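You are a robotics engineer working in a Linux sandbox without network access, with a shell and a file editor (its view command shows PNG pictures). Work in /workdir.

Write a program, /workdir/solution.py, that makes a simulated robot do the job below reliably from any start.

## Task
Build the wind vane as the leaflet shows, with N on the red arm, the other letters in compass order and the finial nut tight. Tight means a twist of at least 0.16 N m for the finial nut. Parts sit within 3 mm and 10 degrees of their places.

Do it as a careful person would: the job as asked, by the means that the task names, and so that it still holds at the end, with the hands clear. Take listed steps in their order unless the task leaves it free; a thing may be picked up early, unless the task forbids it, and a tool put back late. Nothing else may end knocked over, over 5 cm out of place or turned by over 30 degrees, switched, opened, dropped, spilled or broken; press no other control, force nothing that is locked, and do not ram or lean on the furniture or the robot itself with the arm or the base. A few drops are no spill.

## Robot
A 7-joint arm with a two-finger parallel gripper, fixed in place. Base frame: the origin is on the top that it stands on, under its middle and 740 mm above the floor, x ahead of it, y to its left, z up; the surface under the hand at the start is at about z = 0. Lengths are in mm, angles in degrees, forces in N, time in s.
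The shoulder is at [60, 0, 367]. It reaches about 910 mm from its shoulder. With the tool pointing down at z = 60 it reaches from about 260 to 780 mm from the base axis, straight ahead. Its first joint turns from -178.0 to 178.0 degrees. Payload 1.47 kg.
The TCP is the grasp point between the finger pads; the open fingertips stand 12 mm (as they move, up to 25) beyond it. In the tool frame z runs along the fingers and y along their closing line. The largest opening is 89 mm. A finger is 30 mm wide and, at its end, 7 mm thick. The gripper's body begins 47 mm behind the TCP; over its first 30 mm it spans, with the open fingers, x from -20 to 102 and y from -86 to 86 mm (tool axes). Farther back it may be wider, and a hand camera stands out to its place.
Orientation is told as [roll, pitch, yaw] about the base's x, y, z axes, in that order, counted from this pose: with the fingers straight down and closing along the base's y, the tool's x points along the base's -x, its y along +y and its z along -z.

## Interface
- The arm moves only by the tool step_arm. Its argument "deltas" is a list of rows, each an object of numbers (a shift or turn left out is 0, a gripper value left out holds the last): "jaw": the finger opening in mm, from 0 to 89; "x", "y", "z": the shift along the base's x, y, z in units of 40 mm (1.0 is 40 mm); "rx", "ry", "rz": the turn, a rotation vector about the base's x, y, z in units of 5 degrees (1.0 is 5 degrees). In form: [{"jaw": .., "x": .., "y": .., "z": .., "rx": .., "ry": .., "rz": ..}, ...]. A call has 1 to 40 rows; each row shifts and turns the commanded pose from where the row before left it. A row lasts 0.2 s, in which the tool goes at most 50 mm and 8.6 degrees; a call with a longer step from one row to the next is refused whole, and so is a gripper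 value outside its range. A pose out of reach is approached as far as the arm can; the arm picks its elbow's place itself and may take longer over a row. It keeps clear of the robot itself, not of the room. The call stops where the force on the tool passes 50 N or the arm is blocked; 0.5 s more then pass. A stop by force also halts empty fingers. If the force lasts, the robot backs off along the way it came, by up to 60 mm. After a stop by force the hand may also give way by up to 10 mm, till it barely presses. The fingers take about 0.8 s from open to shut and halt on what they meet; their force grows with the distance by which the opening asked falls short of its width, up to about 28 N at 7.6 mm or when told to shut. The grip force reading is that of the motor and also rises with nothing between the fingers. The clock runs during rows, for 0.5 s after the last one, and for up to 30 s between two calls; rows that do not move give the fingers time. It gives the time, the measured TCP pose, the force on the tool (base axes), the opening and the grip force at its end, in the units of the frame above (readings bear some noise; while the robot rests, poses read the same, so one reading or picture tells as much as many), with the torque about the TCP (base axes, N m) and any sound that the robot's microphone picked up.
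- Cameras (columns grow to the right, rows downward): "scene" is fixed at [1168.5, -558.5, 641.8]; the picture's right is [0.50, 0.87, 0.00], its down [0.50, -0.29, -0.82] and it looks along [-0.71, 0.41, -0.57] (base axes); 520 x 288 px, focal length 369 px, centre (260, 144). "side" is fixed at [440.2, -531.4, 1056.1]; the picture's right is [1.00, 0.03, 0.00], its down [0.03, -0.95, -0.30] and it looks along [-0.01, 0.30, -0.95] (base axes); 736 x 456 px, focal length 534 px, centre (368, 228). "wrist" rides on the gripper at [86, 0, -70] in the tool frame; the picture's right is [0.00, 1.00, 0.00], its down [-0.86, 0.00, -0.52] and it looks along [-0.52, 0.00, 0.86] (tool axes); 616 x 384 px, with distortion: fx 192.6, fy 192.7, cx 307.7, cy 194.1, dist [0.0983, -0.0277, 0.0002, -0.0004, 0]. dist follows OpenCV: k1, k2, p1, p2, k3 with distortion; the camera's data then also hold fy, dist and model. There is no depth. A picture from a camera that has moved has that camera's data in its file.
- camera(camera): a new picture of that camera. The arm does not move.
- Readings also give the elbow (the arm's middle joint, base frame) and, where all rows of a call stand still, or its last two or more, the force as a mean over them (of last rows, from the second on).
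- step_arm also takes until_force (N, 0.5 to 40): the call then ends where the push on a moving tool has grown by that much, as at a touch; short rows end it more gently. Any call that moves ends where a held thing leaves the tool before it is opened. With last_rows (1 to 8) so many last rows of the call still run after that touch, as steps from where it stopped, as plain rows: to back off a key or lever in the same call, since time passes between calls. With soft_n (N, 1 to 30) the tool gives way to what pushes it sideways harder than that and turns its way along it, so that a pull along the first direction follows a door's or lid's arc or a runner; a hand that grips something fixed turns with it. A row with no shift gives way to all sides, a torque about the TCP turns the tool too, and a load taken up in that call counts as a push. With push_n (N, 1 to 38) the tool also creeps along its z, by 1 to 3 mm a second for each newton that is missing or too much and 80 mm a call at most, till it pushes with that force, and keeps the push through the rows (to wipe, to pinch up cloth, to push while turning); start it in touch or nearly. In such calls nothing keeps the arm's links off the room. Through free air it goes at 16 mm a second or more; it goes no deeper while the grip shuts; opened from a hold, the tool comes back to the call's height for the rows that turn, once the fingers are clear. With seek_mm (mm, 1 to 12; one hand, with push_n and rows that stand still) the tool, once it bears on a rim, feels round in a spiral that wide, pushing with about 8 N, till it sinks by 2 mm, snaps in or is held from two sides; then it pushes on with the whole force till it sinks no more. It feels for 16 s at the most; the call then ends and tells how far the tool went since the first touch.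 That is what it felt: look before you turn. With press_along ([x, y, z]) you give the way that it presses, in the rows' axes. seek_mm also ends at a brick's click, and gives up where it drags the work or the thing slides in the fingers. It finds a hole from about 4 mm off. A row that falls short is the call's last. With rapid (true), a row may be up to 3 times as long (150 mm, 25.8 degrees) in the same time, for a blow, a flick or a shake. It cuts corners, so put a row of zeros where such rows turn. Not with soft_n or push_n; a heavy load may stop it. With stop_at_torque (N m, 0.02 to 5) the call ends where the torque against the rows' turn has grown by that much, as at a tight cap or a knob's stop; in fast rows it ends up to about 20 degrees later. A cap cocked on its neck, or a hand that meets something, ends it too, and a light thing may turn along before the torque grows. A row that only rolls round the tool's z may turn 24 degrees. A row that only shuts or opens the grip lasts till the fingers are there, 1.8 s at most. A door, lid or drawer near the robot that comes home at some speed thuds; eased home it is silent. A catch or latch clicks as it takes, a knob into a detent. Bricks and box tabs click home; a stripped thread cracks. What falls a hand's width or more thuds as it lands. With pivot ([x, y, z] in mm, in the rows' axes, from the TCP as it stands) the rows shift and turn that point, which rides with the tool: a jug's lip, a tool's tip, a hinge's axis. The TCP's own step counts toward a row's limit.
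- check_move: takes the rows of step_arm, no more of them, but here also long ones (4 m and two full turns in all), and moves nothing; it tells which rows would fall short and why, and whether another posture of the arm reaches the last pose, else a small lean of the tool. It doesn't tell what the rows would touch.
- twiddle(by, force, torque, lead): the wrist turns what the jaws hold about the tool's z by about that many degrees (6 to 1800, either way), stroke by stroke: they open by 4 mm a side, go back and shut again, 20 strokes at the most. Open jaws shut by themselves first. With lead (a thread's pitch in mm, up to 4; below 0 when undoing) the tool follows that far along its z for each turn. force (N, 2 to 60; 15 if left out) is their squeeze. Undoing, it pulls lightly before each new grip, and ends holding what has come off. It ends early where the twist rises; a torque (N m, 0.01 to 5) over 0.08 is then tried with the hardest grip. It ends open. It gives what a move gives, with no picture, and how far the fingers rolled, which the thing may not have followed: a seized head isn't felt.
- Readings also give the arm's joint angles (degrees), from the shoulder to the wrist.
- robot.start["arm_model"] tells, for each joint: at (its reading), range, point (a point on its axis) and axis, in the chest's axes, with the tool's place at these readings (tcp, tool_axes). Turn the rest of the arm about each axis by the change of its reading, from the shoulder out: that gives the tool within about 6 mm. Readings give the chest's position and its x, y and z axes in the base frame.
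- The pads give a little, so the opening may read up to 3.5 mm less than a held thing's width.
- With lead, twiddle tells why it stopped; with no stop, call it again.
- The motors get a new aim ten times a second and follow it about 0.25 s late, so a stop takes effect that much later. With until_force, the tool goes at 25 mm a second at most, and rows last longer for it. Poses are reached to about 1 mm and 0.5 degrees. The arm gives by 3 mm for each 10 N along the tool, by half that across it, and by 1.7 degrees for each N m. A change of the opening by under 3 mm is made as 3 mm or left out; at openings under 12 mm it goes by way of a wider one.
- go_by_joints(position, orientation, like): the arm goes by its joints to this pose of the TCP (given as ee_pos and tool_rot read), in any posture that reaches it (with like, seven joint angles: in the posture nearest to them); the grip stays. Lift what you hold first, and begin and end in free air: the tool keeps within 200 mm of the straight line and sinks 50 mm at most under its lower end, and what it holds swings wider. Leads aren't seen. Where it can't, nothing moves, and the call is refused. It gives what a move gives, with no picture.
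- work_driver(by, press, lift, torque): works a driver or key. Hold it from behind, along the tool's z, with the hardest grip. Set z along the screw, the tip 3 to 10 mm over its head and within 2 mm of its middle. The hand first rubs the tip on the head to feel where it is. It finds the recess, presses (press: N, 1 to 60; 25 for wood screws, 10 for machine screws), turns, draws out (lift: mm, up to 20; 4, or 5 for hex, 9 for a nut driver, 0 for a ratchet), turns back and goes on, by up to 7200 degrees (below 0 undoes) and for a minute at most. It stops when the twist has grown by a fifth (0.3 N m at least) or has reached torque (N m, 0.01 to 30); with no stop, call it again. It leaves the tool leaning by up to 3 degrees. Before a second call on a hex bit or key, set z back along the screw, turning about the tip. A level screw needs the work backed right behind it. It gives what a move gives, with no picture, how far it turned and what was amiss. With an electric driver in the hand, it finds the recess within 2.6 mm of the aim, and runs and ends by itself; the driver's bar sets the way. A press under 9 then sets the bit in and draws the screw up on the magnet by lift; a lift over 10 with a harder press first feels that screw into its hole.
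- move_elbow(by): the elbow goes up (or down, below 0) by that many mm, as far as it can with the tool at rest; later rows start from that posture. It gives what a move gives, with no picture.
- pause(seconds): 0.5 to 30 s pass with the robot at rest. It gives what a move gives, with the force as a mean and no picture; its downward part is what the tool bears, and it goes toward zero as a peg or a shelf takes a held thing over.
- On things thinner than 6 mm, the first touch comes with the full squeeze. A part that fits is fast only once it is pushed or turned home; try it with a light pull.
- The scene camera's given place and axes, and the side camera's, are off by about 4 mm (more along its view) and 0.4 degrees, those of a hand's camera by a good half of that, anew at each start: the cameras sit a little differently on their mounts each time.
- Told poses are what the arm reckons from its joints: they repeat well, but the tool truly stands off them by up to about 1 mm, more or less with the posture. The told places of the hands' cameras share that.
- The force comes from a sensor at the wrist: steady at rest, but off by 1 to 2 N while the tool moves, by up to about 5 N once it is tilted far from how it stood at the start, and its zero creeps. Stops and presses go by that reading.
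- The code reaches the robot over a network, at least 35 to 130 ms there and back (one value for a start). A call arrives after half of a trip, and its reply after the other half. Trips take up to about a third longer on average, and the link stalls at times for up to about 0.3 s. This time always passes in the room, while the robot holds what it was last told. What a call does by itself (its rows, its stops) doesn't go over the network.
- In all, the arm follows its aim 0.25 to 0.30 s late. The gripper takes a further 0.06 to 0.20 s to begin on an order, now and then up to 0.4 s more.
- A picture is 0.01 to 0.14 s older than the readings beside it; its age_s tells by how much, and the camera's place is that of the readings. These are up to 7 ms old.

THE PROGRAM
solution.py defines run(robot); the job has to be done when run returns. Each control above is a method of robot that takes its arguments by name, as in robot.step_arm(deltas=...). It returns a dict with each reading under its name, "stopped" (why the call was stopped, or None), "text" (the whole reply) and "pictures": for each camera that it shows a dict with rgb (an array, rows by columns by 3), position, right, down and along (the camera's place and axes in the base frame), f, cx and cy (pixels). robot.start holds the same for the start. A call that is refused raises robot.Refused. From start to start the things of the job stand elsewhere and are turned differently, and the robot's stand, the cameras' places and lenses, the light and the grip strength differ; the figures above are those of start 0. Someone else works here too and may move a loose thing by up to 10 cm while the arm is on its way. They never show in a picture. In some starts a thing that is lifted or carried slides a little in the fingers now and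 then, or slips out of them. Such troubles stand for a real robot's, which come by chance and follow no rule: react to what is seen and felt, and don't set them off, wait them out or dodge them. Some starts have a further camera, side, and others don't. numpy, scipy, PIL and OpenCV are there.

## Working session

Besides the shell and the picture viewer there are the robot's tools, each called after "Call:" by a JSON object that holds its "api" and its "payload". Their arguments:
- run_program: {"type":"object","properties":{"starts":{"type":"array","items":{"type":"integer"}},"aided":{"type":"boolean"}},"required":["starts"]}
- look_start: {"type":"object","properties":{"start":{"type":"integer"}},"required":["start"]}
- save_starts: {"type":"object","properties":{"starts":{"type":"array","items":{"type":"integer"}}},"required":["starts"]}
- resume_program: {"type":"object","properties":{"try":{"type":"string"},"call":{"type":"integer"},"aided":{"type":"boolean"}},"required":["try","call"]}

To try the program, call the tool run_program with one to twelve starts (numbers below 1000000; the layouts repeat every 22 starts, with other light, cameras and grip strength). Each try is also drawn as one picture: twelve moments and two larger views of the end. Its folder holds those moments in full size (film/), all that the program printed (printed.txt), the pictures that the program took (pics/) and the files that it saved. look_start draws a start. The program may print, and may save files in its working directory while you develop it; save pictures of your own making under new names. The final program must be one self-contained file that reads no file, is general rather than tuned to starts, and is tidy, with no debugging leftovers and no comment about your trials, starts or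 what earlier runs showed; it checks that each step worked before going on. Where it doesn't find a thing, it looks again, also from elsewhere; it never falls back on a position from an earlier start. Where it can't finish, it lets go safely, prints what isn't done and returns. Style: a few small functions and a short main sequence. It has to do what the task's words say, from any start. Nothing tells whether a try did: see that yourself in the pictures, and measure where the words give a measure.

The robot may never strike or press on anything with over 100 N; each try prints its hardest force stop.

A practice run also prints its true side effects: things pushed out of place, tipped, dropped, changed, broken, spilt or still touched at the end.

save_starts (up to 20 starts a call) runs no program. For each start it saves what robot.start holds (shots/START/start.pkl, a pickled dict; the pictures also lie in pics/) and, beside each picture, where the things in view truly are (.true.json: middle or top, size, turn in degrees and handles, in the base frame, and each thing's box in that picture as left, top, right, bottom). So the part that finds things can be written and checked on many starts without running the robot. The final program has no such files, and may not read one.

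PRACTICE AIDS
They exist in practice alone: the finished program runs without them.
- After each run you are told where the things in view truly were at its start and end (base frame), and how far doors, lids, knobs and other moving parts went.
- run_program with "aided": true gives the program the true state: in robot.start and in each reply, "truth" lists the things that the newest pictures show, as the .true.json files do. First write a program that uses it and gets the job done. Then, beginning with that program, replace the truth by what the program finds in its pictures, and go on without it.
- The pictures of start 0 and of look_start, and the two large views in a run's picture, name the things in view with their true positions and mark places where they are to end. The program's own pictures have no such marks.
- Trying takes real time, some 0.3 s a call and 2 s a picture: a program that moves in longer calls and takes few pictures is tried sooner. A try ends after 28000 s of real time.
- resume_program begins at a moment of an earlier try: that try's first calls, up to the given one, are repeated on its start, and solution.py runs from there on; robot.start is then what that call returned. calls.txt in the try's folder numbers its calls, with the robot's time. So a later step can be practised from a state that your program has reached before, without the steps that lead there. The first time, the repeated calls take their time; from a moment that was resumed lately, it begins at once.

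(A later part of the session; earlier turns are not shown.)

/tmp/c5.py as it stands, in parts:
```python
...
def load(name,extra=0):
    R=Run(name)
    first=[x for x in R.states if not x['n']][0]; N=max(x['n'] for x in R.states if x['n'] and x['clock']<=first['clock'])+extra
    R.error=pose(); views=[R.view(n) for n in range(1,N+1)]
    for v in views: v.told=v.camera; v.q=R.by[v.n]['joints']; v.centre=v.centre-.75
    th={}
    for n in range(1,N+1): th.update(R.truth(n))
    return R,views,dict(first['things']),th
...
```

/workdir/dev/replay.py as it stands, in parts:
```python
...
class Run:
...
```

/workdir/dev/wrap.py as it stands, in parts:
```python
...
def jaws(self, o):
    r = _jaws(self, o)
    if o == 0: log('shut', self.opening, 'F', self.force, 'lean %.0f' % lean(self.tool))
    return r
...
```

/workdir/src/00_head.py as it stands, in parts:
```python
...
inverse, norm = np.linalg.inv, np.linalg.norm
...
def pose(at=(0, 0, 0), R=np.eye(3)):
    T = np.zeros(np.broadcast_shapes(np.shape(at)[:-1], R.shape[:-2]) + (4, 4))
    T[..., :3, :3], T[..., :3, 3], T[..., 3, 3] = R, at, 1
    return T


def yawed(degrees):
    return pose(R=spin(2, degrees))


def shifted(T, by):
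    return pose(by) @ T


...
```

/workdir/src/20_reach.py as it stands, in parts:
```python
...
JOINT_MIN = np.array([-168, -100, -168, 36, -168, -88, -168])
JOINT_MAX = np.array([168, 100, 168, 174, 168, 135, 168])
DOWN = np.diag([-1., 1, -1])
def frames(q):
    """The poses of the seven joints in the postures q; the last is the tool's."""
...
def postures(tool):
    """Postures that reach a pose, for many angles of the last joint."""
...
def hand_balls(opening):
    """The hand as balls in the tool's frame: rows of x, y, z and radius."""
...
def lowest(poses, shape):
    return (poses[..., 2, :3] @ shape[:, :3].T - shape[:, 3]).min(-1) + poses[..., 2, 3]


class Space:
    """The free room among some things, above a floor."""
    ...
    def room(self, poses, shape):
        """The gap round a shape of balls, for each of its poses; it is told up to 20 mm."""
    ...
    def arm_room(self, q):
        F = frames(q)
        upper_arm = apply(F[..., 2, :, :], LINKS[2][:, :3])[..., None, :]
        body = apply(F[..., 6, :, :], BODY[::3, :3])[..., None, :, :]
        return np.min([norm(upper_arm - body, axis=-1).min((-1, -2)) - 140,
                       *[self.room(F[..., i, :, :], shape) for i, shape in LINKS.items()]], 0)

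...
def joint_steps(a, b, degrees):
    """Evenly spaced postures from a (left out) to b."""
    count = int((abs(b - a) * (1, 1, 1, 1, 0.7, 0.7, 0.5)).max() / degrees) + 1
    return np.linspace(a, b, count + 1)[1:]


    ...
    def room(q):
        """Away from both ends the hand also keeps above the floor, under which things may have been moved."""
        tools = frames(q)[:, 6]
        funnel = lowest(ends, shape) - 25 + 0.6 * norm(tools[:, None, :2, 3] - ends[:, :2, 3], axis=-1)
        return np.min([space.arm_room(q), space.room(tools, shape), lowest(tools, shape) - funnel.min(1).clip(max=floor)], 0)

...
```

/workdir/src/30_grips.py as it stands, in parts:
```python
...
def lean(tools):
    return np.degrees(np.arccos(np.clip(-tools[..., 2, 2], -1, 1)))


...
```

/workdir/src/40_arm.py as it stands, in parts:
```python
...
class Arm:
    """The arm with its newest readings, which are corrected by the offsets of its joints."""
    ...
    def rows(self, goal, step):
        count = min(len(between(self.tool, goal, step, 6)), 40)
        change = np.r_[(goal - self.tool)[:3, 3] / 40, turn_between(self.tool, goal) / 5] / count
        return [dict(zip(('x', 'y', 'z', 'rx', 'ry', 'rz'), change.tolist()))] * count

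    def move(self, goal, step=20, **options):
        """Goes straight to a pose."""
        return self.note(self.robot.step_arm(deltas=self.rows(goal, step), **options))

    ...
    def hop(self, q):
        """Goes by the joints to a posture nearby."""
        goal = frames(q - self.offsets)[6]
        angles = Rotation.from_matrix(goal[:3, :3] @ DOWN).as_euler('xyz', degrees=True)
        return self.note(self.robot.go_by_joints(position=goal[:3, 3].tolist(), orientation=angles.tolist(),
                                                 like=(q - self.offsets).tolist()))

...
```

```bash
cd /workdir; cat dev/see.sh; cat dev/replay.py; ls runs | tail -12; grep -n "advance nut" runs/028_start11/log.txt; grep -A45 "advance nut" runs/028_start11/log.txt | grep -v '^ *[0-9]* *\. ' | cut -c1-200 | head -70
```

```text
#!/bin/bash
# usage: see.sh run [from-time to-time]  : log without nudges
awk -v a=${2:-0} -v b=${3:-99999} '$1>=a && $1<=b' /workdir/runs/$1/log.txt | grep -v '^ *[0-9]* *\. ' | grep -v -e 'direct_plan None' -e '  direct_plan [A-Za-z]' | cut -c1-${W:-210}
exec(open('/workdir/dev/data.py').read())
import os
class Run:
    def __init__(s,name):
        s.dir=f'/workdir/runs/{name}'; s.states=pickle.load(open(s.dir+'/states.pkl','rb'))
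        s.by={x['n']:x for x in s.states if x['n']}
        s.files=sorted(glob.glob(s.dir+'/pics/*_wrist.json'),key=lambda f:int(os.path.basename(f).split('_')[0]))[1:]
        s.cal=Calibration(*s.states[-1]['cal']) if 'cal' in s.states[-1] else Calibration(error=s.states[-1]['error'])
    def view(s,n):
        st=s.by[n]; f=s.files[n-1]; p=json.load(open(f))
        assert norm(np.subtract(p['position'],st['position']))<.2,(p['position'],st['position'])
        p['rgb']=np.ascontiguousarray(cv2.imread(f[:-4]+'png')[:,:,::-1])
        rd=st.get('readings') or {'ee_pos':st['tool'][:3,3],'tool_rot':Rotation.from_matrix(st['tool'][:3,:3]@DOWN).as_euler('xyz',degrees=True),'joint angles':st['joints'],'gripper_width':st['opening']}
        v=View(p,rd,s.cal); v.n=n; return v
    def recal(s):
        first=[x for x in s.states if not x['n']][0]; N=max(x['n'] for x in s.states if x['n'] and x['clock']<=first['clock'])
        s.cal=Calibration()
        T,s.cal=calibrate([s.view(n) for n in range(1,N+1)],'cross',s.by[N]['things']['cross'],s.by[N]['things']); return N,T
    def truth(s,n): return true_poses(s.by[n]['truth'] or [])
    def full(s,n,names=None,scale=.7):
        v=s.view(n); im=np.uint8(255*(v.rgb/255)**.75); th=s.by[n]['things']
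        for k,T in th.items():
            if names and k in names:
                for p in v.project(apply(T,v.outline(k,T,th)[:,0])): cv2.circle(im,tuple((p*16).astype(int).tolist()),10,(255,0,255),-1,cv2.LINE_AA,4)
        return cv2.resize(im,None,fx=scale,fy=scale,interpolation=cv2.INTER_AREA)
    def at(s,clock): return [x for x in s.states if not x['n'] and x['clock']<=clock+1][-1]
026_start11
026_start18
026_start2
026_start4
027_start11
027_start2
027_start4
027_start7
028_start11
028_start2
028_start4
028_start7
728: 1456  advance nut
769: 1670  advance nut
795: 1710  advance nut
 1456  advance nut
 1456   inspect nut
 1477    -> look views[129, 130, 131] 1s
 1477    -> search nut 1.06 err[-1.3  0.7 -0.1]0.0 nut 1.06 err[-1.3  0.7 -0.1]0.0 nut 1.06 err[-1.3  0.7 -0.1]0.0 0s
 1477   direct_plan nut
 1477   -> direct_plan Plan(Hold(w28 c4 skew0) lean 0 at [363.5  60.7 143. ] up [ 0. -0.  1.]) 3s
 1477   pick nut Hold(w28 c4 skew0)
 1486    fit nut [132] share 0.80 moved [-0.1 -0.1 -0.1] [-0.1 -0.6  0.1] err[-1.4  0.6 -0.5]0.0
 1491    shut 28.5 F [ 0.3 -0.1 -0.6] lean 0
 1494   -> pick Hold(w28 c4 skew0) 0s
 1494   screw_on_nut nut Plan(Hold(w28 c4 skew0) lean 0 at [363.5  60.7 143. ] up [ 0. -0.  1.])
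 1494    carry nut Plan(Hold(w28 c4 skew0) lean 0 at [363.5  60.7 143. ] up [ 0. -0.  1.]) 13
 1505    INHAND nut 133 lean 0 camup 0.0 nominal err[0.  0.5 0.2]0.0 used err[0.4 0.4 0.4]2.0 w 28.5
 1505    fit cross [133] share 0.56 moved [ 0.3 -0.1 -0.2] [0.  0.  0.2] err[-0.3  0.5 -0.1][-0.  0.  0.]
 1507    lower 1.2
 1519    -> lower True 0s
 1581    twiddle 1080.0 [362.9  59.3 170.7] [ 0.6 -0.3 -0.4]
 1643    STOP the grip shut on nothing [363.   59.8 187.5] [ 0.9 -0.4 -0.1] 0.0
 1643    twiddle 800.0 [363.   59.8 187.5] [ 0.9 -0.4 -0.1]
 1656    STOP the grip shut on nothing [363.2  60.4 187.5] [ 0.2 -0.2  0.1] 0.0
 1656    twiddle 1.0 [363.2  60.4 187.5] [ 0.2 -0.2  0.1]
 1658    STOP the jaws are shut, and hold nothing [363.2  60.4 187.5] [ 0.5 -0.4 -0.5] 0.0
 1658    twiddle 0.0 [363.2  60.4 187.5] [ 0.5 -0.4 -0.5]
 1660    STOP the jaws are shut, and hold nothing [363.2  60.4 187.5] [ 0.3 -0.5 -0.5] 0.0
 1660    twiddle 0.0 [363.2  60.4 187.5] [ 0.3 -0.5 -0.5]
 1660    release nut Hold(w28 c4 skew0)
 1664   !! screw_on_nut it does not get tight
 1670   -> look views[134, 135] 1s
 1670   fit cross [134, 135] share 0.50 moved [0.3 0.3 0.1] [-0. -0.  0.] err[ 0.   0.8 -0. ][-0.  0.  0.]
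 1670   spin hub [-0.1  0.1  1.6] err[0.4 0.4 1.1][0. 1.] yaw on cross -119
 1670   spin vane [-0.  -0.2 -0.3] err[ 1.7  2.1 -0.1][ 0. -1.  0.] yaw on cross -0
 1670  !! advance it does not get tight
 1670  advance nut
 1670   inspect nut
 1686    -> look views[136, 137, 138] 2s
 1686   direct_plan nut
 1686   -> direct_plan Plan(Hold(w28 c0 skew0) lean 0 at [364.1  60.9 143. ] up [-0.  0.  1.]) 1s
 1686   pick nut Hold(w28 c0 skew0)
 1690    fit nut [139] share 0.71 moved [-0.1  0.1  0.2] [ 0.2 -0.5  0.2] err[ 0.   0.4 -0.1]0.0
 1695    shut 28.5 F [-2.1 -0.1  0.2] lean 0
 1696    STOP stopped in row 2: the force on the tool changed by as much as was asked; the commanded pose now lies on the row's line, as far along as the tool got [363.3  59.9 163.1] [-2.5 -0.4  0.7] 
 1697    STOP stopped in row 2: the force on the tool changed by as much as was asked; the commanded pose now lies on the row's line, as far along as the tool got [363.3  60.  163.4] [-4.7 -1.2 -0.5] 
 1697   -> pick Hold(w28 c0 skew0) 0s
 1697   screw_on_nut nut Plan(Hold(w28 c0 skew0) lean 0 at [364.1  60.9 143. ] up [-0.  0.  1.])
 1697    carry nut Plan(Hold(w28 c0 skew0) lean 0 at [364.1  60.9 143. ] up [-0.  0.  1.]) 13
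 1699      STOP the held thing left the tool; the commanded pose is now the measured one [367.1  61.2 187.9] [ 0.2 -0.1 -0.7] 0.0
 1699     !! travel the held thing left the tool; the commanded pose is now the measured one
 1699    !! carry the held thing left the tool; the commanded pose is now the measured one
 1699   !! screw_on_nut the held thing left the tool; the commanded pose is now the measured one
 1699   let_go nut Hold(w28 c0 skew0)
 1701    lose nut
 1710   -> look views[140, 141] 2s
 1710   fit cross [140, 141] share 0.44 moved [-0.7 -0.5  0.5] [-0.1 -0.   0. ] err[-0.7  0.2  0.5][-0.  0.  0.]
 1710   spin hub [ 0.   0.1 -3.5] err[-0.3 -0.   1.3][ 0. -3.] yaw on cross -123
 1710   spin vane [0.7 0.1 0.5] err[1.5 2.  0.6][ 1. -1.  1.] yaw on cross 0
 1710  !! advance the held thing left the tool; the commanded pose is now the measured one
 1710  advance nut
 1710   find_again nut
 1727    -> look views[142, 143, 144] 2s
 1727    -> search nut 0.38 err[-114.5  103.2 -128.4]76.0 nut 0.36 err[-114.   102.4 -131.5]81.0 nut 0.33 err[-111.9  102.1 -132.5]72.0 1s
 1727    discovered
 1758    -> look views[145, 146, 147, 148, 149, 150, 151] 4s
 1758    -> search nut 0.30 err[-153.6  143.1 -125. ]74.0 nut 0.30 err[-154.6  142.9 -124.3]73.0 nut 0.29 err[-154.2  145.7 -128.3]73.0 2s
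 1758    discovered
 1758   -> find_again False 9s
 1758   confirm nut
 1774    -> look views[152, 153] 1s
 1774    fit cross [152, 153] share 0.57 moved [ 0.8  0.1 -0.7] [ 0. -0. -0.] err[ 0.1  0.3 -0.2][-0.  0.  0.]
 1774    spin hub [-0.   0.   1.2] err[0.7 0.1 0.6][ 0. -2.] yaw on cross -122
 1774    spin vane [-0.2 -0.1 -0.2] err[2.1 1.6 0.4][ 1. -1.  0.] yaw on cross 0
```

```bash
cd /workdir; grep -n -i twiddle runs/028_start11/calls.txt runs/028_start7/calls.txt | cut -c1-700; ls runs/028_start11
```

```text
runs/028_start11/calls.txt:952:952 1580.9 s twiddle
runs/028_start11/calls.txt:953:953 1642.7 s twiddle
runs/028_start11/calls.txt:954:954 1656.1 s twiddle
runs/028_start11/calls.txt:955:955 1658.2 s twiddle
runs/028_start11/calls.txt:956:956 1660.3 s twiddle
runs/028_start7/calls.txt:925:925 1548.3 s twiddle
runs/028_start7/calls.txt:926:926 1609.4 s twiddle
runs/028_start7/calls.txt:927:927 1633.2 s twiddle
calls.txt
film
film.png
log.txt
pics
printed.txt
solution.py
states.pkl
```

```bash
cd /workdir; cat > /tmp/t.py <<'E'
exec(open('/workdir/dev/replay.py').read())
R=Run('028_start11')
for n in (133,134,136,139,140,152):
    st=R.by[n]; print(n, st['clock'], np.round(st['joints']), [(t['name'],t['centre']) for t in st['truth'] if 'nut' in t['name']])
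E
OMP_NUM_THREADS=1 python /tmp/t.py; awk '$1>=1505 && $1<=1522' runs/028_start11/log.txt | cut -c1-150; grep -A8 "INHAND nut" runs/028_start7/log.txt | cut -c1-150;  grep twiddle runs/028_start7/log.txt runs/026_start18/log.txt; ls dev; grep -n "twiddle" -r dev/p2.py | head
```

```text
133 1504.7 [-106.  -28.  103.  133. -142.  -47.  -75.] [('finial nut', [363.0, 60.0, 170.0])]
134 1665.9 [-102.  -29.   95.  141. -132.  -35.    1.] [('finial nut', [364.0, 60.0, 149.0])]
136 1677.1 [ -84.  -45.   84.  134. -140.  -53.   70.] [('finial nut', [364.0, 60.0, 149.0])]
139 1690.3 [-103.  -28.   98.  131. -143.  -51.  -59.] [('finial nut', [364.0, 60.0, 149.0])]
140 1704.3 [ -85.  -53.  102.  126. -144.  -45.    3.] [('finial nut', [364.0, 60.0, 149.0])]
152 1766.3 [-113.   28.  138.  153.  -41.   59.  -93.] [('finial nut', [364.0, 60.0, 149.0])]
 1505    INHAND nut 133 lean 0 camup 0.0 nominal err[0.  0.5 0.2]0.0 used err[0.4 0.4 0.4]2.0 w 28.5
 1505    fit cross [133] share 0.56 moved [ 0.3 -0.1 -0.2] [0.  0.  0.2] err[-0.3  0.5 -0.1][-0.  0.  0.]
 1507    . 0.0 [363.2  60.8 180.8] F [ 0.6 -0.1 -1.3] 28.5
 1507    lower 1.2
 1509     . [ 0.  -0.4 -2.7] [363.3  59.9 178.4] F [ 0.4 -0.3 -1.4] 28.5
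 1510     . [-0.1  0.2 -0.9] [363.3  59.8 177.5] F [ 0.4  0.  -1.2] 28.5
 1512     . [-0.1  0.3 -0.9] [363.   60.8 177.2] F [ 0.5 -0.3 -1. ] 28.5
 1513     . [ 0.1 -0.4 -0.9] [363.   60.9 175.8] F [ 0.5 -0.1 -1.2] 28.5
 1514     . [-0.   0.  -0.9] [363.5  60.6 175.3] F [ 0.8 -0.5 -1.1] 28.5
 1516     . [ 0.  -0.1 -0.9] [363.7  60.5 173.9] F [ 1.4 -1.5 -1.2] 28.5
 1517     . [ 0.1 -0.2 -0.9] [363.7  60.4 173.7] F [ 0.9 -0.4 -1.3] 28.5
 1519     . [ 0.  -0.  -0.9] [363.6  60.1 172.3] F [ 0.9 -0.8 -1.4] 28.5
 1519    -> lower True 0s
 1472    INHAND nut 120 lean 0 camup 0.0 nominal err[-0.1 -0.1  0.2]0.0 used err[-0.3 -0.3  0.5]2.0 w 27.3
 1472    fit cross [120] share 0.58 moved [-0.6 -0.1 -0.2] [ 0.   0.  -0.1] err[-0.1  0.3  0.1][ 0. -0.  0.]
 1474    . 0.0 [469.6 167.3 179.9] F [ 0.   0.  -1.1] 27.3
 1474    lower 1.2
 1475     . [ 0.5 -0.3 -2.2] [471.1 167.  178.2] F [ 0.1 -0.4 -0.6] 27.3
 1477     . [-0.5 -0.1 -0.9] [469.8 167.3 177.3] F [ 0.1 -0.1 -0.9] 27.3
 1478     . [ 0.4 -0.3 -0.9] [471.  167.2 175.6] F [-0.2  0.1 -0.9] 27.3
 1479     . [-0.   0.  -0.9] [471.  167.2 175.6] F [-0.2  0.1 -0.8] 27.3
 1481     . [-0.   0.  -0.9] [470.6 167.  174.5] F [ 0.   0.1 -0.7] 27.3
runs/028_start7/log.txt: 1548    twiddle 1080.0 [470.  166.4 167.9] [ 0.1 -0.3 -0.2]
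runs/028_start7/log.txt: 1609    twiddle 940.0 [470.4 166.4 164.9] [-0.1  0.  -0.1]
runs/028_start7/log.txt: 1633    twiddle 133.0 [470.  166.5 165. ] [ 0.   0.1 -0.7]
runs/026_start18/log.txt: 1342    twiddle 1080.0 [439.7 209.4 168.2] [-0.9  1.   1.4]
runs/026_start18/log.txt: 1403    twiddle 920.0 [439.9 210.4 165.5] [-0.8  1.   1. ]
runs/026_start18/log.txt: 1427    twiddle 133.0 [438.7 209.5 164.5] [-0.6  1.   0.9]
an1.py
base.py
build.sh
c1.py
colours.pkl
data.py
drops.py
e1.py
kin.py
layouts.py
lib.py
m.png
m2.png
offline.py
ovl.py
p1.py
p2.py
pcommon.py
replay.py
see.sh
shape.py
sheet.py
smoke.py
sub.py
truth.py
truthpose.py
vis.py
wrap.py
```

```bash
cd /workdir; W=170 dev/see.sh 028_start7 130 620 | grep -v -e '-> look' -e search -e 'fit cross' -e 'direct_plan' | head -90
```

```text
  132    INHAND N 22 lean 0 camup 0.0 nominal err[0.4 0.1 2.6][ 0.  0. -0.] used err[-0.1 -0.3  1.9][-1.  2. -0.] w 5.1
  134    lower 6
  146    -> lower False 0s
  148    lower 6
  168    -> lower True 0s
  168    release N Hold(w5 c0 skew0)
  172    confirm N
  179     fit N [23, 24] share 0.46 moved [-0.2 -0.5  0.3] [-0.1  0.5  0.9] err[ 0.7 -1.3 -0.3][-0.  0.  1.]
  179  advance E
  179   inspect E
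  192   pick E Hold(w5 c0 skew0)
  197    fit E [28] share 0.74 moved [ 0.1 -0.1  0.3] [ 0.1 -0.   0.1] err[ 0.7 -0.1  0.3][ 0. -0. -0.]
  201    shut 4.7 F [-0.1  0.1  0.3] lean 1
  204   -> pick Hold(w5 c0 skew0) 0s
  204   slide_on E Plan(Hold(w5 c0 skew0) lean 0 at [545.4 240.2  13.5] up [-0. -0.  1.])
  204    carry E Plan(Hold(w5 c0 skew0) lean 0 at [545.4 240.2  13.5] up [-0. -0.  1.]) 21.5
  212    INHAND E 29 lean 0 camup 0.0 nominal err[ 1.3  0.8 12.9][-0. -0. -0.] used err[1.  1.1 4.9][ 2. -4. -1.] w 4.7
  214    lower 6
  222    -> lower False 0s
  224    lower 6
  230    -> lower False 0s
  232    lower 6
  240    -> lower False 0s
  241    lower 6
  249    -> lower False 0s
  251    lower 6
  259    -> lower False 0s
  260    lower 6
  268    -> lower False 0s
  270    lower 6
  278    -> lower False 0s
  279    lower 6
  287    -> lower False 0s
  289    lower 6
  297    -> lower False 0s
  299   !! slide_on it does not go on
  299   let_go E Hold(w5 c0 skew0)
  300    parking_plan E Hold(w5 c0 skew0)
  300    -> parking_plan Plan(Hold(w5 c0 skew0) lean 0 at [292.8 200.3   0. ] up [0. 0. 1.]) 0s
  300    set_down E Plan(Hold(w5 c0 skew0) lean 0 at [292.8 200.3   0. ] up [0. 0. 1.])
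  300     carry E Plan(Hold(w5 c0 skew0) lean 0 at [292.8 200.3   0. ] up [0. 0. 1.]) 20
  308     INHAND E 30 lean 0 camup 0.0 nominal err[ 1.4 -1.2 15.7][-0.  0.  0.] used err[ 2.2 -1.9  6.4][-4. -1.  0.] w 4.7
  310     lower 10
  311     -> lower True 0s
  311     release E Hold(w5 c0 skew0)
  324  !! advance it does not go on
  324  advance E
  324   inspect E
  335   pick E Hold(w5 c0 skew0)
  340    fit E [36] share 0.71 moved [ 0.2 -0.4  0.1] [ 0.5  0.2 -0.1] err[ 0.2 -0.9  0.3][0. 0. 0.]
  344    shut 5.1 F [-0.1 -0.1  0. ] lean 1
  347   -> pick Hold(w5 c0 skew0) 0s
  347   slide_on E Plan(Hold(w5 c0 skew0) lean 0 at [545.4 239.7  13.9] up [-0. -0.  1.])
  347    carry E Plan(Hold(w5 c0 skew0) lean 0 at [545.4 239.7  13.9] up [-0. -0.  1.]) 21.5
  356    INHAND E 37 lean 1 camup 0.0 nominal err[-5.3 -1.2 25.4][-0. -1. -1.] used err[-6.1 -1.3 26.1][ 0. -1. -1.] w 5.5
  358    STOP stopped in row 3: the force on the tool changed by as much as was asked; the commanded pose now lies on the row's line, as far along as the tool got [550.8 
  359    lower 6
  367    -> lower False 0s
  368    lower 6
  375    -> lower False 0s
  376    lower 6
  384    -> lower False 0s
  386    lower 6
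  392    -> lower False 0s
  394    lower 6
  402    -> lower False 0s
  403    lower 6
  410    -> lower False 0s
  411    lower 6
  419    -> lower False 0s
  421    lower 6
  428    -> lower False 0s
  429    lower 6
  437    -> lower False 0s
  440   !! slide_on it does not go on
  440   let_go E Hold(w5 c0 skew0)
  440    parking_plan E Hold(w5 c0 skew0)
  440    -> parking_plan Plan(Hold(w5 c0 skew0) lean 0 at [ 348.4 -195.7    0. ] up [0. 0. 1.]) 0s
  440    set_down E Plan(Hold(w5 c0 skew0) lean 0 at [ 348.4 -195.7    0. ] up [0. 0. 1.])
  440     carry E Plan(Hold(w5 c0 skew0) lean 0 at [ 348.4 -195.7    0. ] up [0. 0. 1.]) 20
  445     INHAND E 38 lean 1 camup 0.0 nominal err[-2.5 -0.9 26.1][-0. -1.  0.] used err[-0.6 -0.3 16.3][-1. -2. -0.] w 4.7
  446     lower 10
  454     -> lower False 0s
  454     release E Hold(w5 c0 skew0)
  470  !! advance it does not go on
  470  advance E
  470   inspect E
  483   pick E Hold(w5 c0 skew0)
  493    fit E [44] share 0.79 moved [0.  0.2 0.2] [-0.   0.1 -0.4] err[0.4 0.  0.4][-0.  0. -0.]
  497    shut 4.7 F [-0.6  0.   0. ] lean 0
```

```bash
cd /workdir; sed -n 125,150p runs/028_start4/calls.txt; cat > /tmp/t.py <<'E'
exec(open('/workdir/dev/replay.py').read())
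R=Run('028_start4')
for n in (35,36,37,38):
    st=R.by[n]; print(n, st['clock'], np.round(st['joints']), st['tool'][:3,3].round(), [(t['name'],t['centre']) for t in st['truth'] if 'leaf' in t['name']])
print(R.by[36]['things']['leaflet'].round(2))
E
OMP_NUM_THREADS=1 python /tmp/t.py; W=150 dev/see.sh 028_start4 200 290 | head -30
cat > solution.py <<'E'
def run(robot):
    s = robot.start
    print(s['clock'], s['joint angles'], s['ee_pos'], s['tool_rot'], s['text'][:600])
E
```

```text
125 221.5 s step_arm
126 223.9 s step_arm
127 226.8 s go_by_joints
128 229.2 s go_by_joints
129 231.6 s go_by_joints
130 231.7 s camera
131 234.5 s go_by_joints
132 236.5 s go_by_joints
133 236.6 s camera
134 238.5 s go_by_joints
135 239.9 s go_by_joints
136 240.0 s camera
137 242.4 s step_arm
138 248.9 s go_by_joints
139 251.1 s go_by_joints
140 256.3 s go_by_joints
141 256.4 s camera
142 259.3 s go_by_joints
143 261.0 s go_by_joints
144 262.9 s go_by_joints
145 264.6 s go_by_joints
146 264.8 s camera
147 267.9 s go_by_joints
148 268.0 s camera
149 270.8 s go_by_joints
150 273.0 s go_by_joints
35 236.5 [ 49.  38. -51. 126. -97. -29. -77.] [522. 116. 109.] [('leaflet', [755.0, 64.0, 133.0])]
36 239.9 [  17.   62.  -23.   70. -141.  -68. -117.] [532. 121.  98.] [('leaflet', [755.0, 64.0, 133.0])]
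37 256.3 [-51.  85.  37. 152. -23. -76. -66.] [462.  94.  52.] [('leaflet', [630.0, 244.0, 70.0])]
38 264.6 [-36.  55.  63. 113. -67.  70. -40.] [527. 118.  97.] [('leaflet', [764.0, 226.0, 49.0])]
[[ -0.71   0.7    0.   756.72]
 [ -0.7   -0.71  -0.01  58.7 ]
 [ -0.    -0.01   1.    -0.77]
 [  0.     0.     0.     1.  ]]
  201    shut 18.2 F [0.2 0.8 0.3] lean 18
  204   -> pick Hold(w18 c13 skew0) 0s
  204   set_down N Plan(Hold(w18 c13 skew0) lean 18 at [544.3 127.3  15.4] up [-1. -0. -0.])
  204    carry N Plan(Hold(w18 c13 skew0) lean 18 at [544.3 127.3  15.4] up [-1. -0. -0.]) 20
  210    INHAND N 33 lean 19 camup 0.3 nominal err[-0.   0.  -0.2][ 118.   29. -117.] used err[-0.1  0.2 -0.2][ 118.   30. -118.] w 18.2
  211    lower 10
  220    -> lower True 0s
  220    release N Hold(w18 c13 skew0)
  224  advance N
  224   inspect N
  240    -> look views[34, 35, 36] 2s
  240    -> search N 0.88 err[-0.7  0.9  0.6][ 119.   48. -126.] N 0.81 err[-0.7  0.8  0.6][ 34. -85.   0.] N 0.81 err[-0.7  0.8  0.6][ 34. -85.   0.]
  240    fit bearing [34, 35, 36] share 0.72 moved [0.  0.3 0.4] [-0.3  0.2 -0.1] err[-0.3  1.2  0.5]0.0
  240    fit cover [34, 35, 36] share 0.60 moved [-0.1  0.7  0.7] [ 0.   0.1 -1.2] err[-0.7  1.3  0.9]0.0
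  240   -> direct_plan Plan(Hold(w5 c58 skew0) lean 30 at [558.3 219.6  14.4] up [ 0. -0.  1.]) 0s
  240   pick N Hold(w5 c58 skew0)
  256    fit N [37] share 0.08 moved [0.1 0.9 0. ] [-0.1 -0.2  0.3] err[ 3.5 -1.2  0.5][ 118.   33. -118.]
  256   !! pick it is not where it was
  256  !! advance it is not where it was
  256  advance N
  256   inspect N
  275    -> look views[38, 39, 40] 2s
  275    -> search N 0.90 err[-0.1  0.6  0.6][-127.  -18.  126.] N 0.83 err[-0.2  0.5  0.5][ 13. -91.  -0.] N 0.83 err[-0.2  0.5  0.5][ 13. -91.  -0.]
  275    fit bearing [38, 39, 40] share 0.70 moved [ 0.6 -0.6  0.1] [ 0.7 -0.3  0. ] err[0.3 0.6 0.6]0.0
  275    fit cover [38, 39, 40] share 0.61 moved [ 0.7 -0.3  0.5] [-0.1 -0.3 -0.9] err[0.  1.  1.5]0.0
  275   -> direct_plan Plan(Hold(w5 c58 skew0) lean 30 at [558.3 219.6  14.4] up [ 0. -0.  1.]) 0s
  275   pick N Hold(w5 c58 skew0)
  285    fit N [41] share 0.67 moved [-0.7 -1.1 -0.6] [-0.3 -0.   0.1] err[-0.9 -0.5 -0.1][ 127.   18. -126.]
  290    shut 5.0 F [ 0.8  1.1 -0.1] lean 61
```

Call:
{"api": "resume_program", "payload": {"try": "028_start4", "call": 138}}

```text
start 4: the program ran to its end; ended at 249 s after 0 calls; force stops 0; side effects: none; picture: runs/029_start4/film.png
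truly, at the start (base frame, mm): north letter middle [650.0, 354.0, 27.0], turned 2.0 degrees; east letter middle [598.0, 483.0, 27.0], turned 133.0 degrees; south letter middle [491.0, 523.0, 27.0], turned -99.0 degrees; west letter middle [684.0, 401.0, 27.0], turned -60.0 degrees; ball bearing middle [425.0, 101.0, 5.0], turned 6.0 degrees; cup hub middle [582.0, 558.0, 11.0], turned 114.0 degrees; wind scoop middle [290.0, -3.0, 9.0], turned 146.0 degrees; wind scoop middle [306.0, 102.0, 30.0], turned 170.0 degrees; wind scoop middle [208.0, 45.0, 9.0], turned -137.0 degrees; hub cover middle [452.0, 27.0, 15.0], turned -79.0 degrees; fish vane middle [287.0, 347.0, 32.0], turned 42.0 degrees; finial nut middle [284.0, 262.0, 14.0], turned 68.0 degrees; cup board middle [256.0, 134.0, 10.0], turned -128.0 degrees; leaflet middle [755.0, 64.0, 133.0], turned -136.0 degrees; compass cross middle [484.0, 293.0, 73.0], turned -135.0 degrees
truly, at the end (base frame, mm): north letter middle [520.0, 117.0, 15.0], turned 22.0 degrees; east letter middle [598.0, 483.0, 27.0], turned 133.0 degrees; south letter middle [491.0, 523.0, 27.0], turned -99.0 degrees; west letter middle [684.0, 401.0, 27.0], turned -60.0 degrees; ball bearing middle [425.0, 101.0, 5.0], turned 6.0 degrees; cup hub middle [582.0, 558.0, 11.0], turned 114.0 degrees; wind scoop middle [290.0, -3.0, 9.0], turned 146.0 degrees; wind scoop middle [306.0, 102.0, 30.0], turned 170.0 degrees; wind scoop middle [208.0, 45.0, 9.0], turned -137.0 degrees; hub cover middle [452.0, 27.0, 15.0], turned -79.0 degrees; fish vane middle [287.0, 347.0, 32.0], turned 42.0 degrees; finial nut middle [284.0, 262.0, 14.0], turned 68.0 degrees; leaflet middle [755.0, 64.0, 133.0], turned -136.0 degrees; compass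 cross middle [484.0, 293.0, 73.0], turned -135.0 degrees; vane rest middle [306.0, 389.0, 12.0], turned -133.0 degrees; cup board middle [256.0, 134.0, 10.0], turned -128.0 degrees
248.9 [-34.3, 34.6, 38.2, 121.7, 95.0, 63.8, 97.7] [591.0, 222.8, 272.1] [89.5, -18.0, -17.9] clock: 248.9
ee_pos: [591.0, 222.8, 272.1]
tool_rot: [89.5, -18.0, -17.9]
wrist_force: [1.2, 0.6, -0.7]
moment: [0.06, -0.04, 0.08]
gripper_width: 16.5
gripper_force: 0.0
joint angles: [-34.3, 34.6, 38.2, 121.7, 95.0, 63.8, 97.7]
elbow: [244.0, -86.0, 584.9]
chest position: [0.0, 0.1, 366.9]
chest axes: [[1.0, 0.0, 0.0], [0.0, 1.0, 0.0], [0.0, 0.0, 1.0]]
```

```bash
cd /workdir; cat > /tmp/t.py <<'E'
exec(open('/workdir/dev/replay.py').read())
T=pose([591.0, 222.8, 272.1], Rotation.from_euler('xyz',[89.5, -18.0, -17.9],degrees=True).as_matrix()@DOWN)
JOINT_MIN[:]=[-178,-118,-178,-11,-178,-97,-178]; JOINT_MAX[:]=[178,120,178,225,178,178,178]
q=postures(T); q0=np.array([17,62,-23,70,-141,-68,-117])
d=norm((q-q0)*[1,1,1,1,.7,.7,.5],axis=1)
for i in np.argsort(d)[:12]: print(q[i].round(), d[i].round())
print(frames(np.array([-34.3, 34.6, 38.2, 121.7, 95.0, 63.8, 97.7]))[6].round(2), T.round(2))
R=Run('028_start4'); s=pickle.load(open('/workdir/shots/4/start.pkl','rb')); print([ (j['range']) for j in s['arm_model']['joints']] if 'joints' in s['arm_model'] else s['arm_model'])
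E
OMP_NUM_THREADS=1 python /tmp/t.py
```

```text
[  7.  57. -11.  99. -70. -90. -82.] 64.0
[ -4.  56.   1. 100. -77. -82. -85.] 66.0
[ 14.  59. -20.  98. -64. -96. -79.] 67.0
[ -36.   67.   41.  100. -103.  -55.  -85.] 94.0
[ -40.   72.   47.   99. -110.  -49.  -82.] 101.0
[ -43.   75.   52.   98. -116.  -45.  -79.] 105.0
[ -45.   78.   55.   97. -121.  -43.  -76.] 109.0
[ -46.   80.   58.   97. -126.  -41.  -73.] 112.0
[ -47.   82.   60.   96. -130.  -39.  -70.] 115.0
[ -48.   84.   62.   95. -134.  -38.  -67.] 117.0
[ -49.   86.   64.   95. -138.  -37.  -64.] 120.0
[ -49.   87.   66.   94. -142.  -36.  -61.] 122.0
[[ -0.9   -0.29   0.31 591.24]
 [  0.29   0.1    0.95 222.87]
 [ -0.31   0.95  -0.01 272.14]
 [  0.     0.     0.     1.  ]] [[ -0.91  -0.29   0.31 591.  ]
 [  0.29   0.1    0.95 222.8 ]
 [ -0.31   0.95  -0.01 272.1 ]
 [  0.     0.     0.     1.  ]]
{'at': [88.81, -36.21, -68.19, 130.31, -35.95, 69.25, -140.39], 'range': [[-175.0, 175.0], [-116.0, 118.0], [-175.0, 175.0], [-3.0, 181.0], [-175.0, 175.0], [-95.0, 178.0], [-175.0, 175.0]], 'point': [[60.0, 0.0, 0.0], [60.0, 0.0, 0.0], [56.4, -173.1, 236.4], [105.5, -158.3, 248.0], [398.4, 24.9, 185.2], [398.4, 24.9, 185.2], [457.0, 73.3, 88.2]], 'axis': [[0.0, 0.0, 1.0], [-0.9998, 0.0207, 0.0], [-0.0122, -0.5907, 0.8068], [-0.3559, 0.7566, 0.5485], [0.7205, 0.5959, -0.3545], [-0.6375, 0.7704, -0.0006], [0.0002, -0.0005, -1.0]], 'slides': [False, False, False, False, False, False, False], 'tcp': [457.0, 73.2, -61.6], 'tool_axes': [[-1.0, 0.0, -0.0002], [0.0, 1.0, -0.0005], [0.0002, -0.0005, -1.0]]}
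```

```bash
cd /workdir; cat dev/build.sh; cat > dev/hops.py <<'E'


def run(robot):
    import pickle
    arm = Arm(robot); rng = np.random.default_rng(int(abs(robot.start['ee_pos'][0]) * 10))
    arm.move(shifted(arm.tool, max(420 - arm.tool[2, 3], 0) * Z)); arm.jaws(0)
    space = Space({'stand': pose(), **{f'walls {t}': yawed(t) @ pose(450 * X) for t in (-45, 0, 45)}}, 0)
    shape = hand_balls(0); rows = []
    def ok(q):
        F = frames(q)
        return (space.arm_room(q) > 10) & (space.room(F[:, 6], shape) > 12) & (lowest(F[:, 6], shape) > 290) & (F[:, 4, 2, 3] > 330) & (F[:, 3, 2, 3] > 330) & (F[:, 6, 0, 3] > 50) & (lean(F[:, 6]) < 125) & (F[:, 6, 2, 3] < 600)
    goal = None
    for i in range(330):
        if goal is None or norm(goal - arm.joints) < 5 or i % 8 == 0:
            q = rng.uniform(JOINT_MIN - 5, JOINT_MAX + 5, (3000, 7))
            j = rng.choice([5, 5, 5, 0, 1, 2, 3, 4, 6])
            q[:, j] = JOINT_MIN[j] + rng.uniform(-5, 8) if j == 5 or rng.random() < .5 else JOINT_MAX[j] - rng.uniform(-5, 8)
            q = q[ok(q)]
            q = q[np.argsort(norm(q - arm.joints, axis=1))[:40]]
            goal = next((g for g in q if ok(joint_steps(arm.joints, g, 3)).all()), None)
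            if goal is None:
                q = np.clip(arm.joints + rng.normal(0, 20, (200, 7)), JOINT_MIN, JOINT_MAX); q = q[ok(q)]
                if not len(q): arm.move(shifted(arm.tool, 60 * Z)); continue
                goal = q[0]
        q0, q, t0 = arm.joints, joint_steps(arm.joints, goal, 45)[0], arm.reply['clock']
        try: stop = arm.hop(q)
        except robot.Refused as e: stop, goal = 'REFUSED ' + str(e), None
        rows.append((q0, q, arm.joints, arm.reply['clock'] - t0, stop))
    pickle.dump(rows, open('hops.pkl', 'wb'))
    print(len(rows), sum(abs(r[1] - r[2]).max() > 5 for r in rows))
E
dev/build.sh dev/hops.py; python -c "import ast;ast.parse(open('solution.py').read())"
```

```text
#!/bin/bash
# usage: build.sh [extra files appended]
cd /workdir; cat src/*.py "$@" > solution.py; python -m py_compile solution.py; rm -rf __pycache__; wc -l solution.py
1655 solution.py
```

Call:
{"api": "run_program", "payload": {"starts": [4,11,2,7], "aided": true}}

```text
start 4: the program ran to its end; ended at 546 s after 332 calls; force stops 0; side effects: none; picture: runs/030_start4/film.png
truly, at the start (base frame, mm): north letter middle [650.0, 354.0, 27.0], turned 2.0 degrees; east letter middle [598.0, 483.0, 27.0], turned 133.0 degrees; south letter middle [491.0, 523.0, 27.0], turned -99.0 degrees; west letter middle [684.0, 401.0, 27.0], turned -60.0 degrees; ball bearing middle [425.0, 101.0, 5.0], turned 6.0 degrees; cup hub middle [582.0, 558.0, 11.0], turned 114.0 degrees; wind scoop middle [290.0, -3.0, 9.0], turned 146.0 degrees; wind scoop middle [306.0, 102.0, 30.0], turned 170.0 degrees; wind scoop middle [208.0, 45.0, 9.0], turned -137.0 degrees; hub cover middle [452.0, 27.0, 15.0], turned -79.0 degrees; fish vane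 middle [287.0, 347.0, 32.0], turned 42.0 degrees; finial nut middle [284.0, 262.0, 14.0], turned 68.0 degrees; cup board middle [256.0, 134.0, 10.0], turned -128.0 degrees; leaflet middle [755.0, 64.0, 133.0], turned -136.0 degrees; compass cross middle [484.0, 293.0, 73.0], turned -135.0 degrees
truly, at the end (base frame, mm): north letter middle [650.0, 354.0, 27.0], turned 2.0 degrees; east letter middle [598.0, 483.0, 27.0], turned 133.0 degrees; south letter middle [491.0, 523.0, 27.0], turned -99.0 degrees; west letter middle [684.0, 401.0, 27.0], turned -60.0 degrees; ball bearing middle [425.0, 101.0, 5.0], turned 6.0 degrees; cup hub middle [582.0, 558.0, 11.0], turned 114.0 degrees; wind scoop middle [290.0, -3.0, 9.0], turned 146.0 degrees; wind scoop middle [306.0, 102.0, 30.0], turned 170.0 degrees; wind scoop middle [208.0, 45.0, 9.0], turned -137.0 degrees; hub cover middle [452.0, 27.0, 15.0], turned -79.0 degrees; fish vane middle [287.0, 347.0, 32.0], turned 42.0 degrees; finial nut middle [284.0, 262.0, 14.0], turned 68.0 degrees
330 173

start 11: the program ran to its end; ended at 480 s after 332 calls; force stops 0; side effects: none; picture: runs/030_start11/film.png
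truly, at the start (base frame, mm): north letter middle [249.0, -140.0, 27.0], turned 115.0 degrees; east letter middle [112.0, -195.0, 27.0], turned -89.0 degrees; south letter middle [313.0, -122.0, 27.0], turned 119.0 degrees; west letter middle [215.0, -78.0, 27.0], turned -61.0 degrees; ball bearing middle [196.0, 128.0, 5.0], turned -9.0 degrees; cup hub middle [220.0, -205.0, 11.0], turned 109.0 degrees; wind scoop middle [716.0, 153.0, 10.0], turned 72.0 degrees; wind scoop middle [300.0, 139.0, 15.0], turned 26.0 degrees; wind scoop middle [533.0, 226.0, 30.0], turned -114.0 degrees; hub cover middle [509.0, 329.0, 15.0], turned -39.0 degrees; fish vane middle [371.0, -230.0, 20.0], turned 51.0 degrees; finial nut middle [576.0, 398.0, 14.0], turned -166.0 degrees; leaflet middle [249.0, 366.0, 133.0], turned 69.0 degrees; compass cross middle [364.0, 60.0, 73.0], turned 45.0 degrees
truly, at the end (base frame, mm): north letter middle [249.0, -140.0, 27.0], turned 115.0 degrees; east letter middle [112.0, -195.0, 27.0], turned -89.0 degrees; south letter middle [313.0, -122.0, 27.0], turned 119.0 degrees; west letter middle [215.0, -78.0, 27.0], turned -61.0 degrees; ball bearing middle [196.0, 128.0, 5.0], turned -9.0 degrees; cup hub middle [220.0, -205.0, 11.0], turned 109.0 degrees; wind scoop middle [716.0, 153.0, 10.0], turned 72.0 degrees; wind scoop middle [300.0, 139.0, 15.0], turned 26.0 degrees; wind scoop middle [533.0, 226.0, 30.0], turned -114.0 degrees; hub cover middle [509.0, 329.0, 15.0], turned -39.0 degrees; fish vane middle [371.0, -230.0, 20.0], turned 51.0 degrees; finial nut middle [576.0, 398.0, 14.0], turned -166.0 degrees
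330 175

start 2: the program ran to its end; ended at 508 s after 332 calls; force stops 0; side effects: none; picture: runs/030_start2/film.png
truly, at the start (base frame, mm): north letter middle [664.0, -315.0, 27.0], turned -137.0 degrees; east letter middle [464.0, -387.0, 27.0], turned -56.0 degrees; south letter middle [767.0, -461.0, 27.0], turned 47.0 degrees; west letter middle [759.0, -182.0, 27.0], turned -152.0 degrees; ball bearing middle [691.0, -446.0, 5.0], turned 106.0 degrees; cup hub middle [745.0, -332.0, 11.0], turned 14.0 degrees; wind scoop middle [293.0, 57.0, 16.0], turned -131.0 degrees; wind scoop middle [376.0, -69.0, 9.0], turned 55.0 degrees; wind scoop middle [332.0, -290.0, 9.0], turned 170.0 degrees; hub cover middle [194.0, -117.0, 15.0], turned -65.0 degrees; fish vane middle [521.0, 35.0, 20.0], turned 152.0 degrees; finial nut middle [379.0, 143.0, 14.0], turned -63.0 degrees; cup board middle [313.0, -17.0, 10.0], turned 127.0 degrees; vane rest middle [627.0, -82.0, 12.0], turned 135.0 degrees; compass cross middle [506.0, -201.0, 73.0], turned 135.0 degrees
truly, at the end (base frame, mm): north letter middle [664.0, -315.0, 27.0], turned -137.0 degrees; east letter middle [464.0, -387.0, 27.0], turned -56.0 degrees; south letter middle [767.0, -461.0, 27.0], turned 47.0 degrees; west letter middle [759.0, -182.0, 27.0], turned -152.0 degrees; ball bearing middle [691.0, -446.0, 5.0], turned 106.0 degrees; cup hub middle [745.0, -332.0, 11.0], turned 14.0 degrees; wind scoop middle [293.0, 57.0, 16.0], turned -131.0 degrees; wind scoop middle [376.0, -69.0, 9.0], turned 55.0 degrees; wind scoop middle [332.0, -290.0, 9.0], turned 170.0 degrees; hub cover middle [194.0, -117.0, 15.0], turned -65.0 degrees; fish vane middle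 [521.0, 35.0, 20.0], turned 152.0 degrees; finial nut middle [379.0, 143.0, 14.0], turned -63.0 degrees
330 179

start 7: the program ran to its end; ended at 468 s after 332 calls; force stops 5, the hardest at 259 N; side effects: none; picture: runs/030_start7/film.png
truly, at the start (base frame, mm): north letter middle [255.0, 147.0, 27.0], turned -179.0 degrees; east letter middle [376.0, 298.0, 27.0], turned -79.0 degrees; south letter middle [452.0, -27.0, 27.0], turned -43.0 degrees; west letter middle [404.0, -86.0, 27.0], turned -59.0 degrees; ball bearing middle [316.0, 101.0, 5.0], turned 65.0 degrees; cup hub middle [291.0, -44.0, 11.0], turned 121.0 degrees; wind scoop middle [598.0, 444.0, 9.0], turned 59.0 degrees; wind scoop middle [655.0, 388.0, 14.0], turned 61.0 degrees; wind scoop middle [695.0, 138.0, 9.0], turned 129.0 degrees; hub cover middle [541.0, 601.0, 15.0], turned -54.0 degrees; fish vane middle [585.0, 52.0, 32.0], turned 45.0 degrees; finial nut middle [550.0, 464.0, 14.0], turned -75.0 degrees; leaflet middle [232.0, 400.0, 133.0], turned 37.0 degrees; compass cross middle [470.0, 166.0, 73.0], turned 45.0 degrees; cup board middle [656.0, 302.0, 10.0], turned 40.0 degrees
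truly, at the end (base frame, mm): north letter middle [255.0, 147.0, 27.0], turned -179.0 degrees; east letter middle [376.0, 298.0, 27.0], turned -79.0 degrees; south letter middle [452.0, -27.0, 27.0], turned -43.0 degrees; west letter middle [404.0, -86.0, 27.0], turned -59.0 degrees; ball bearing middle [316.0, 101.0, 5.0], turned 65.0 degrees; cup hub middle [291.0, -44.0, 11.0], turned 121.0 degrees; wind scoop middle [598.0, 444.0, 9.0], turned 59.0 degrees; wind scoop middle [655.0, 388.0, 14.0], turned 61.0 degrees; wind scoop middle [695.0, 138.0, 9.0], turned 129.0 degrees; hub cover middle [541.0, 601.0, 15.0], turned -54.0 degrees; fish vane middle [568.0, 51.0, 32.0], turned -52.0 degrees; finial nut middle [550.0, 464.0, 14.0], turned -75.0 degrees
322 170
```

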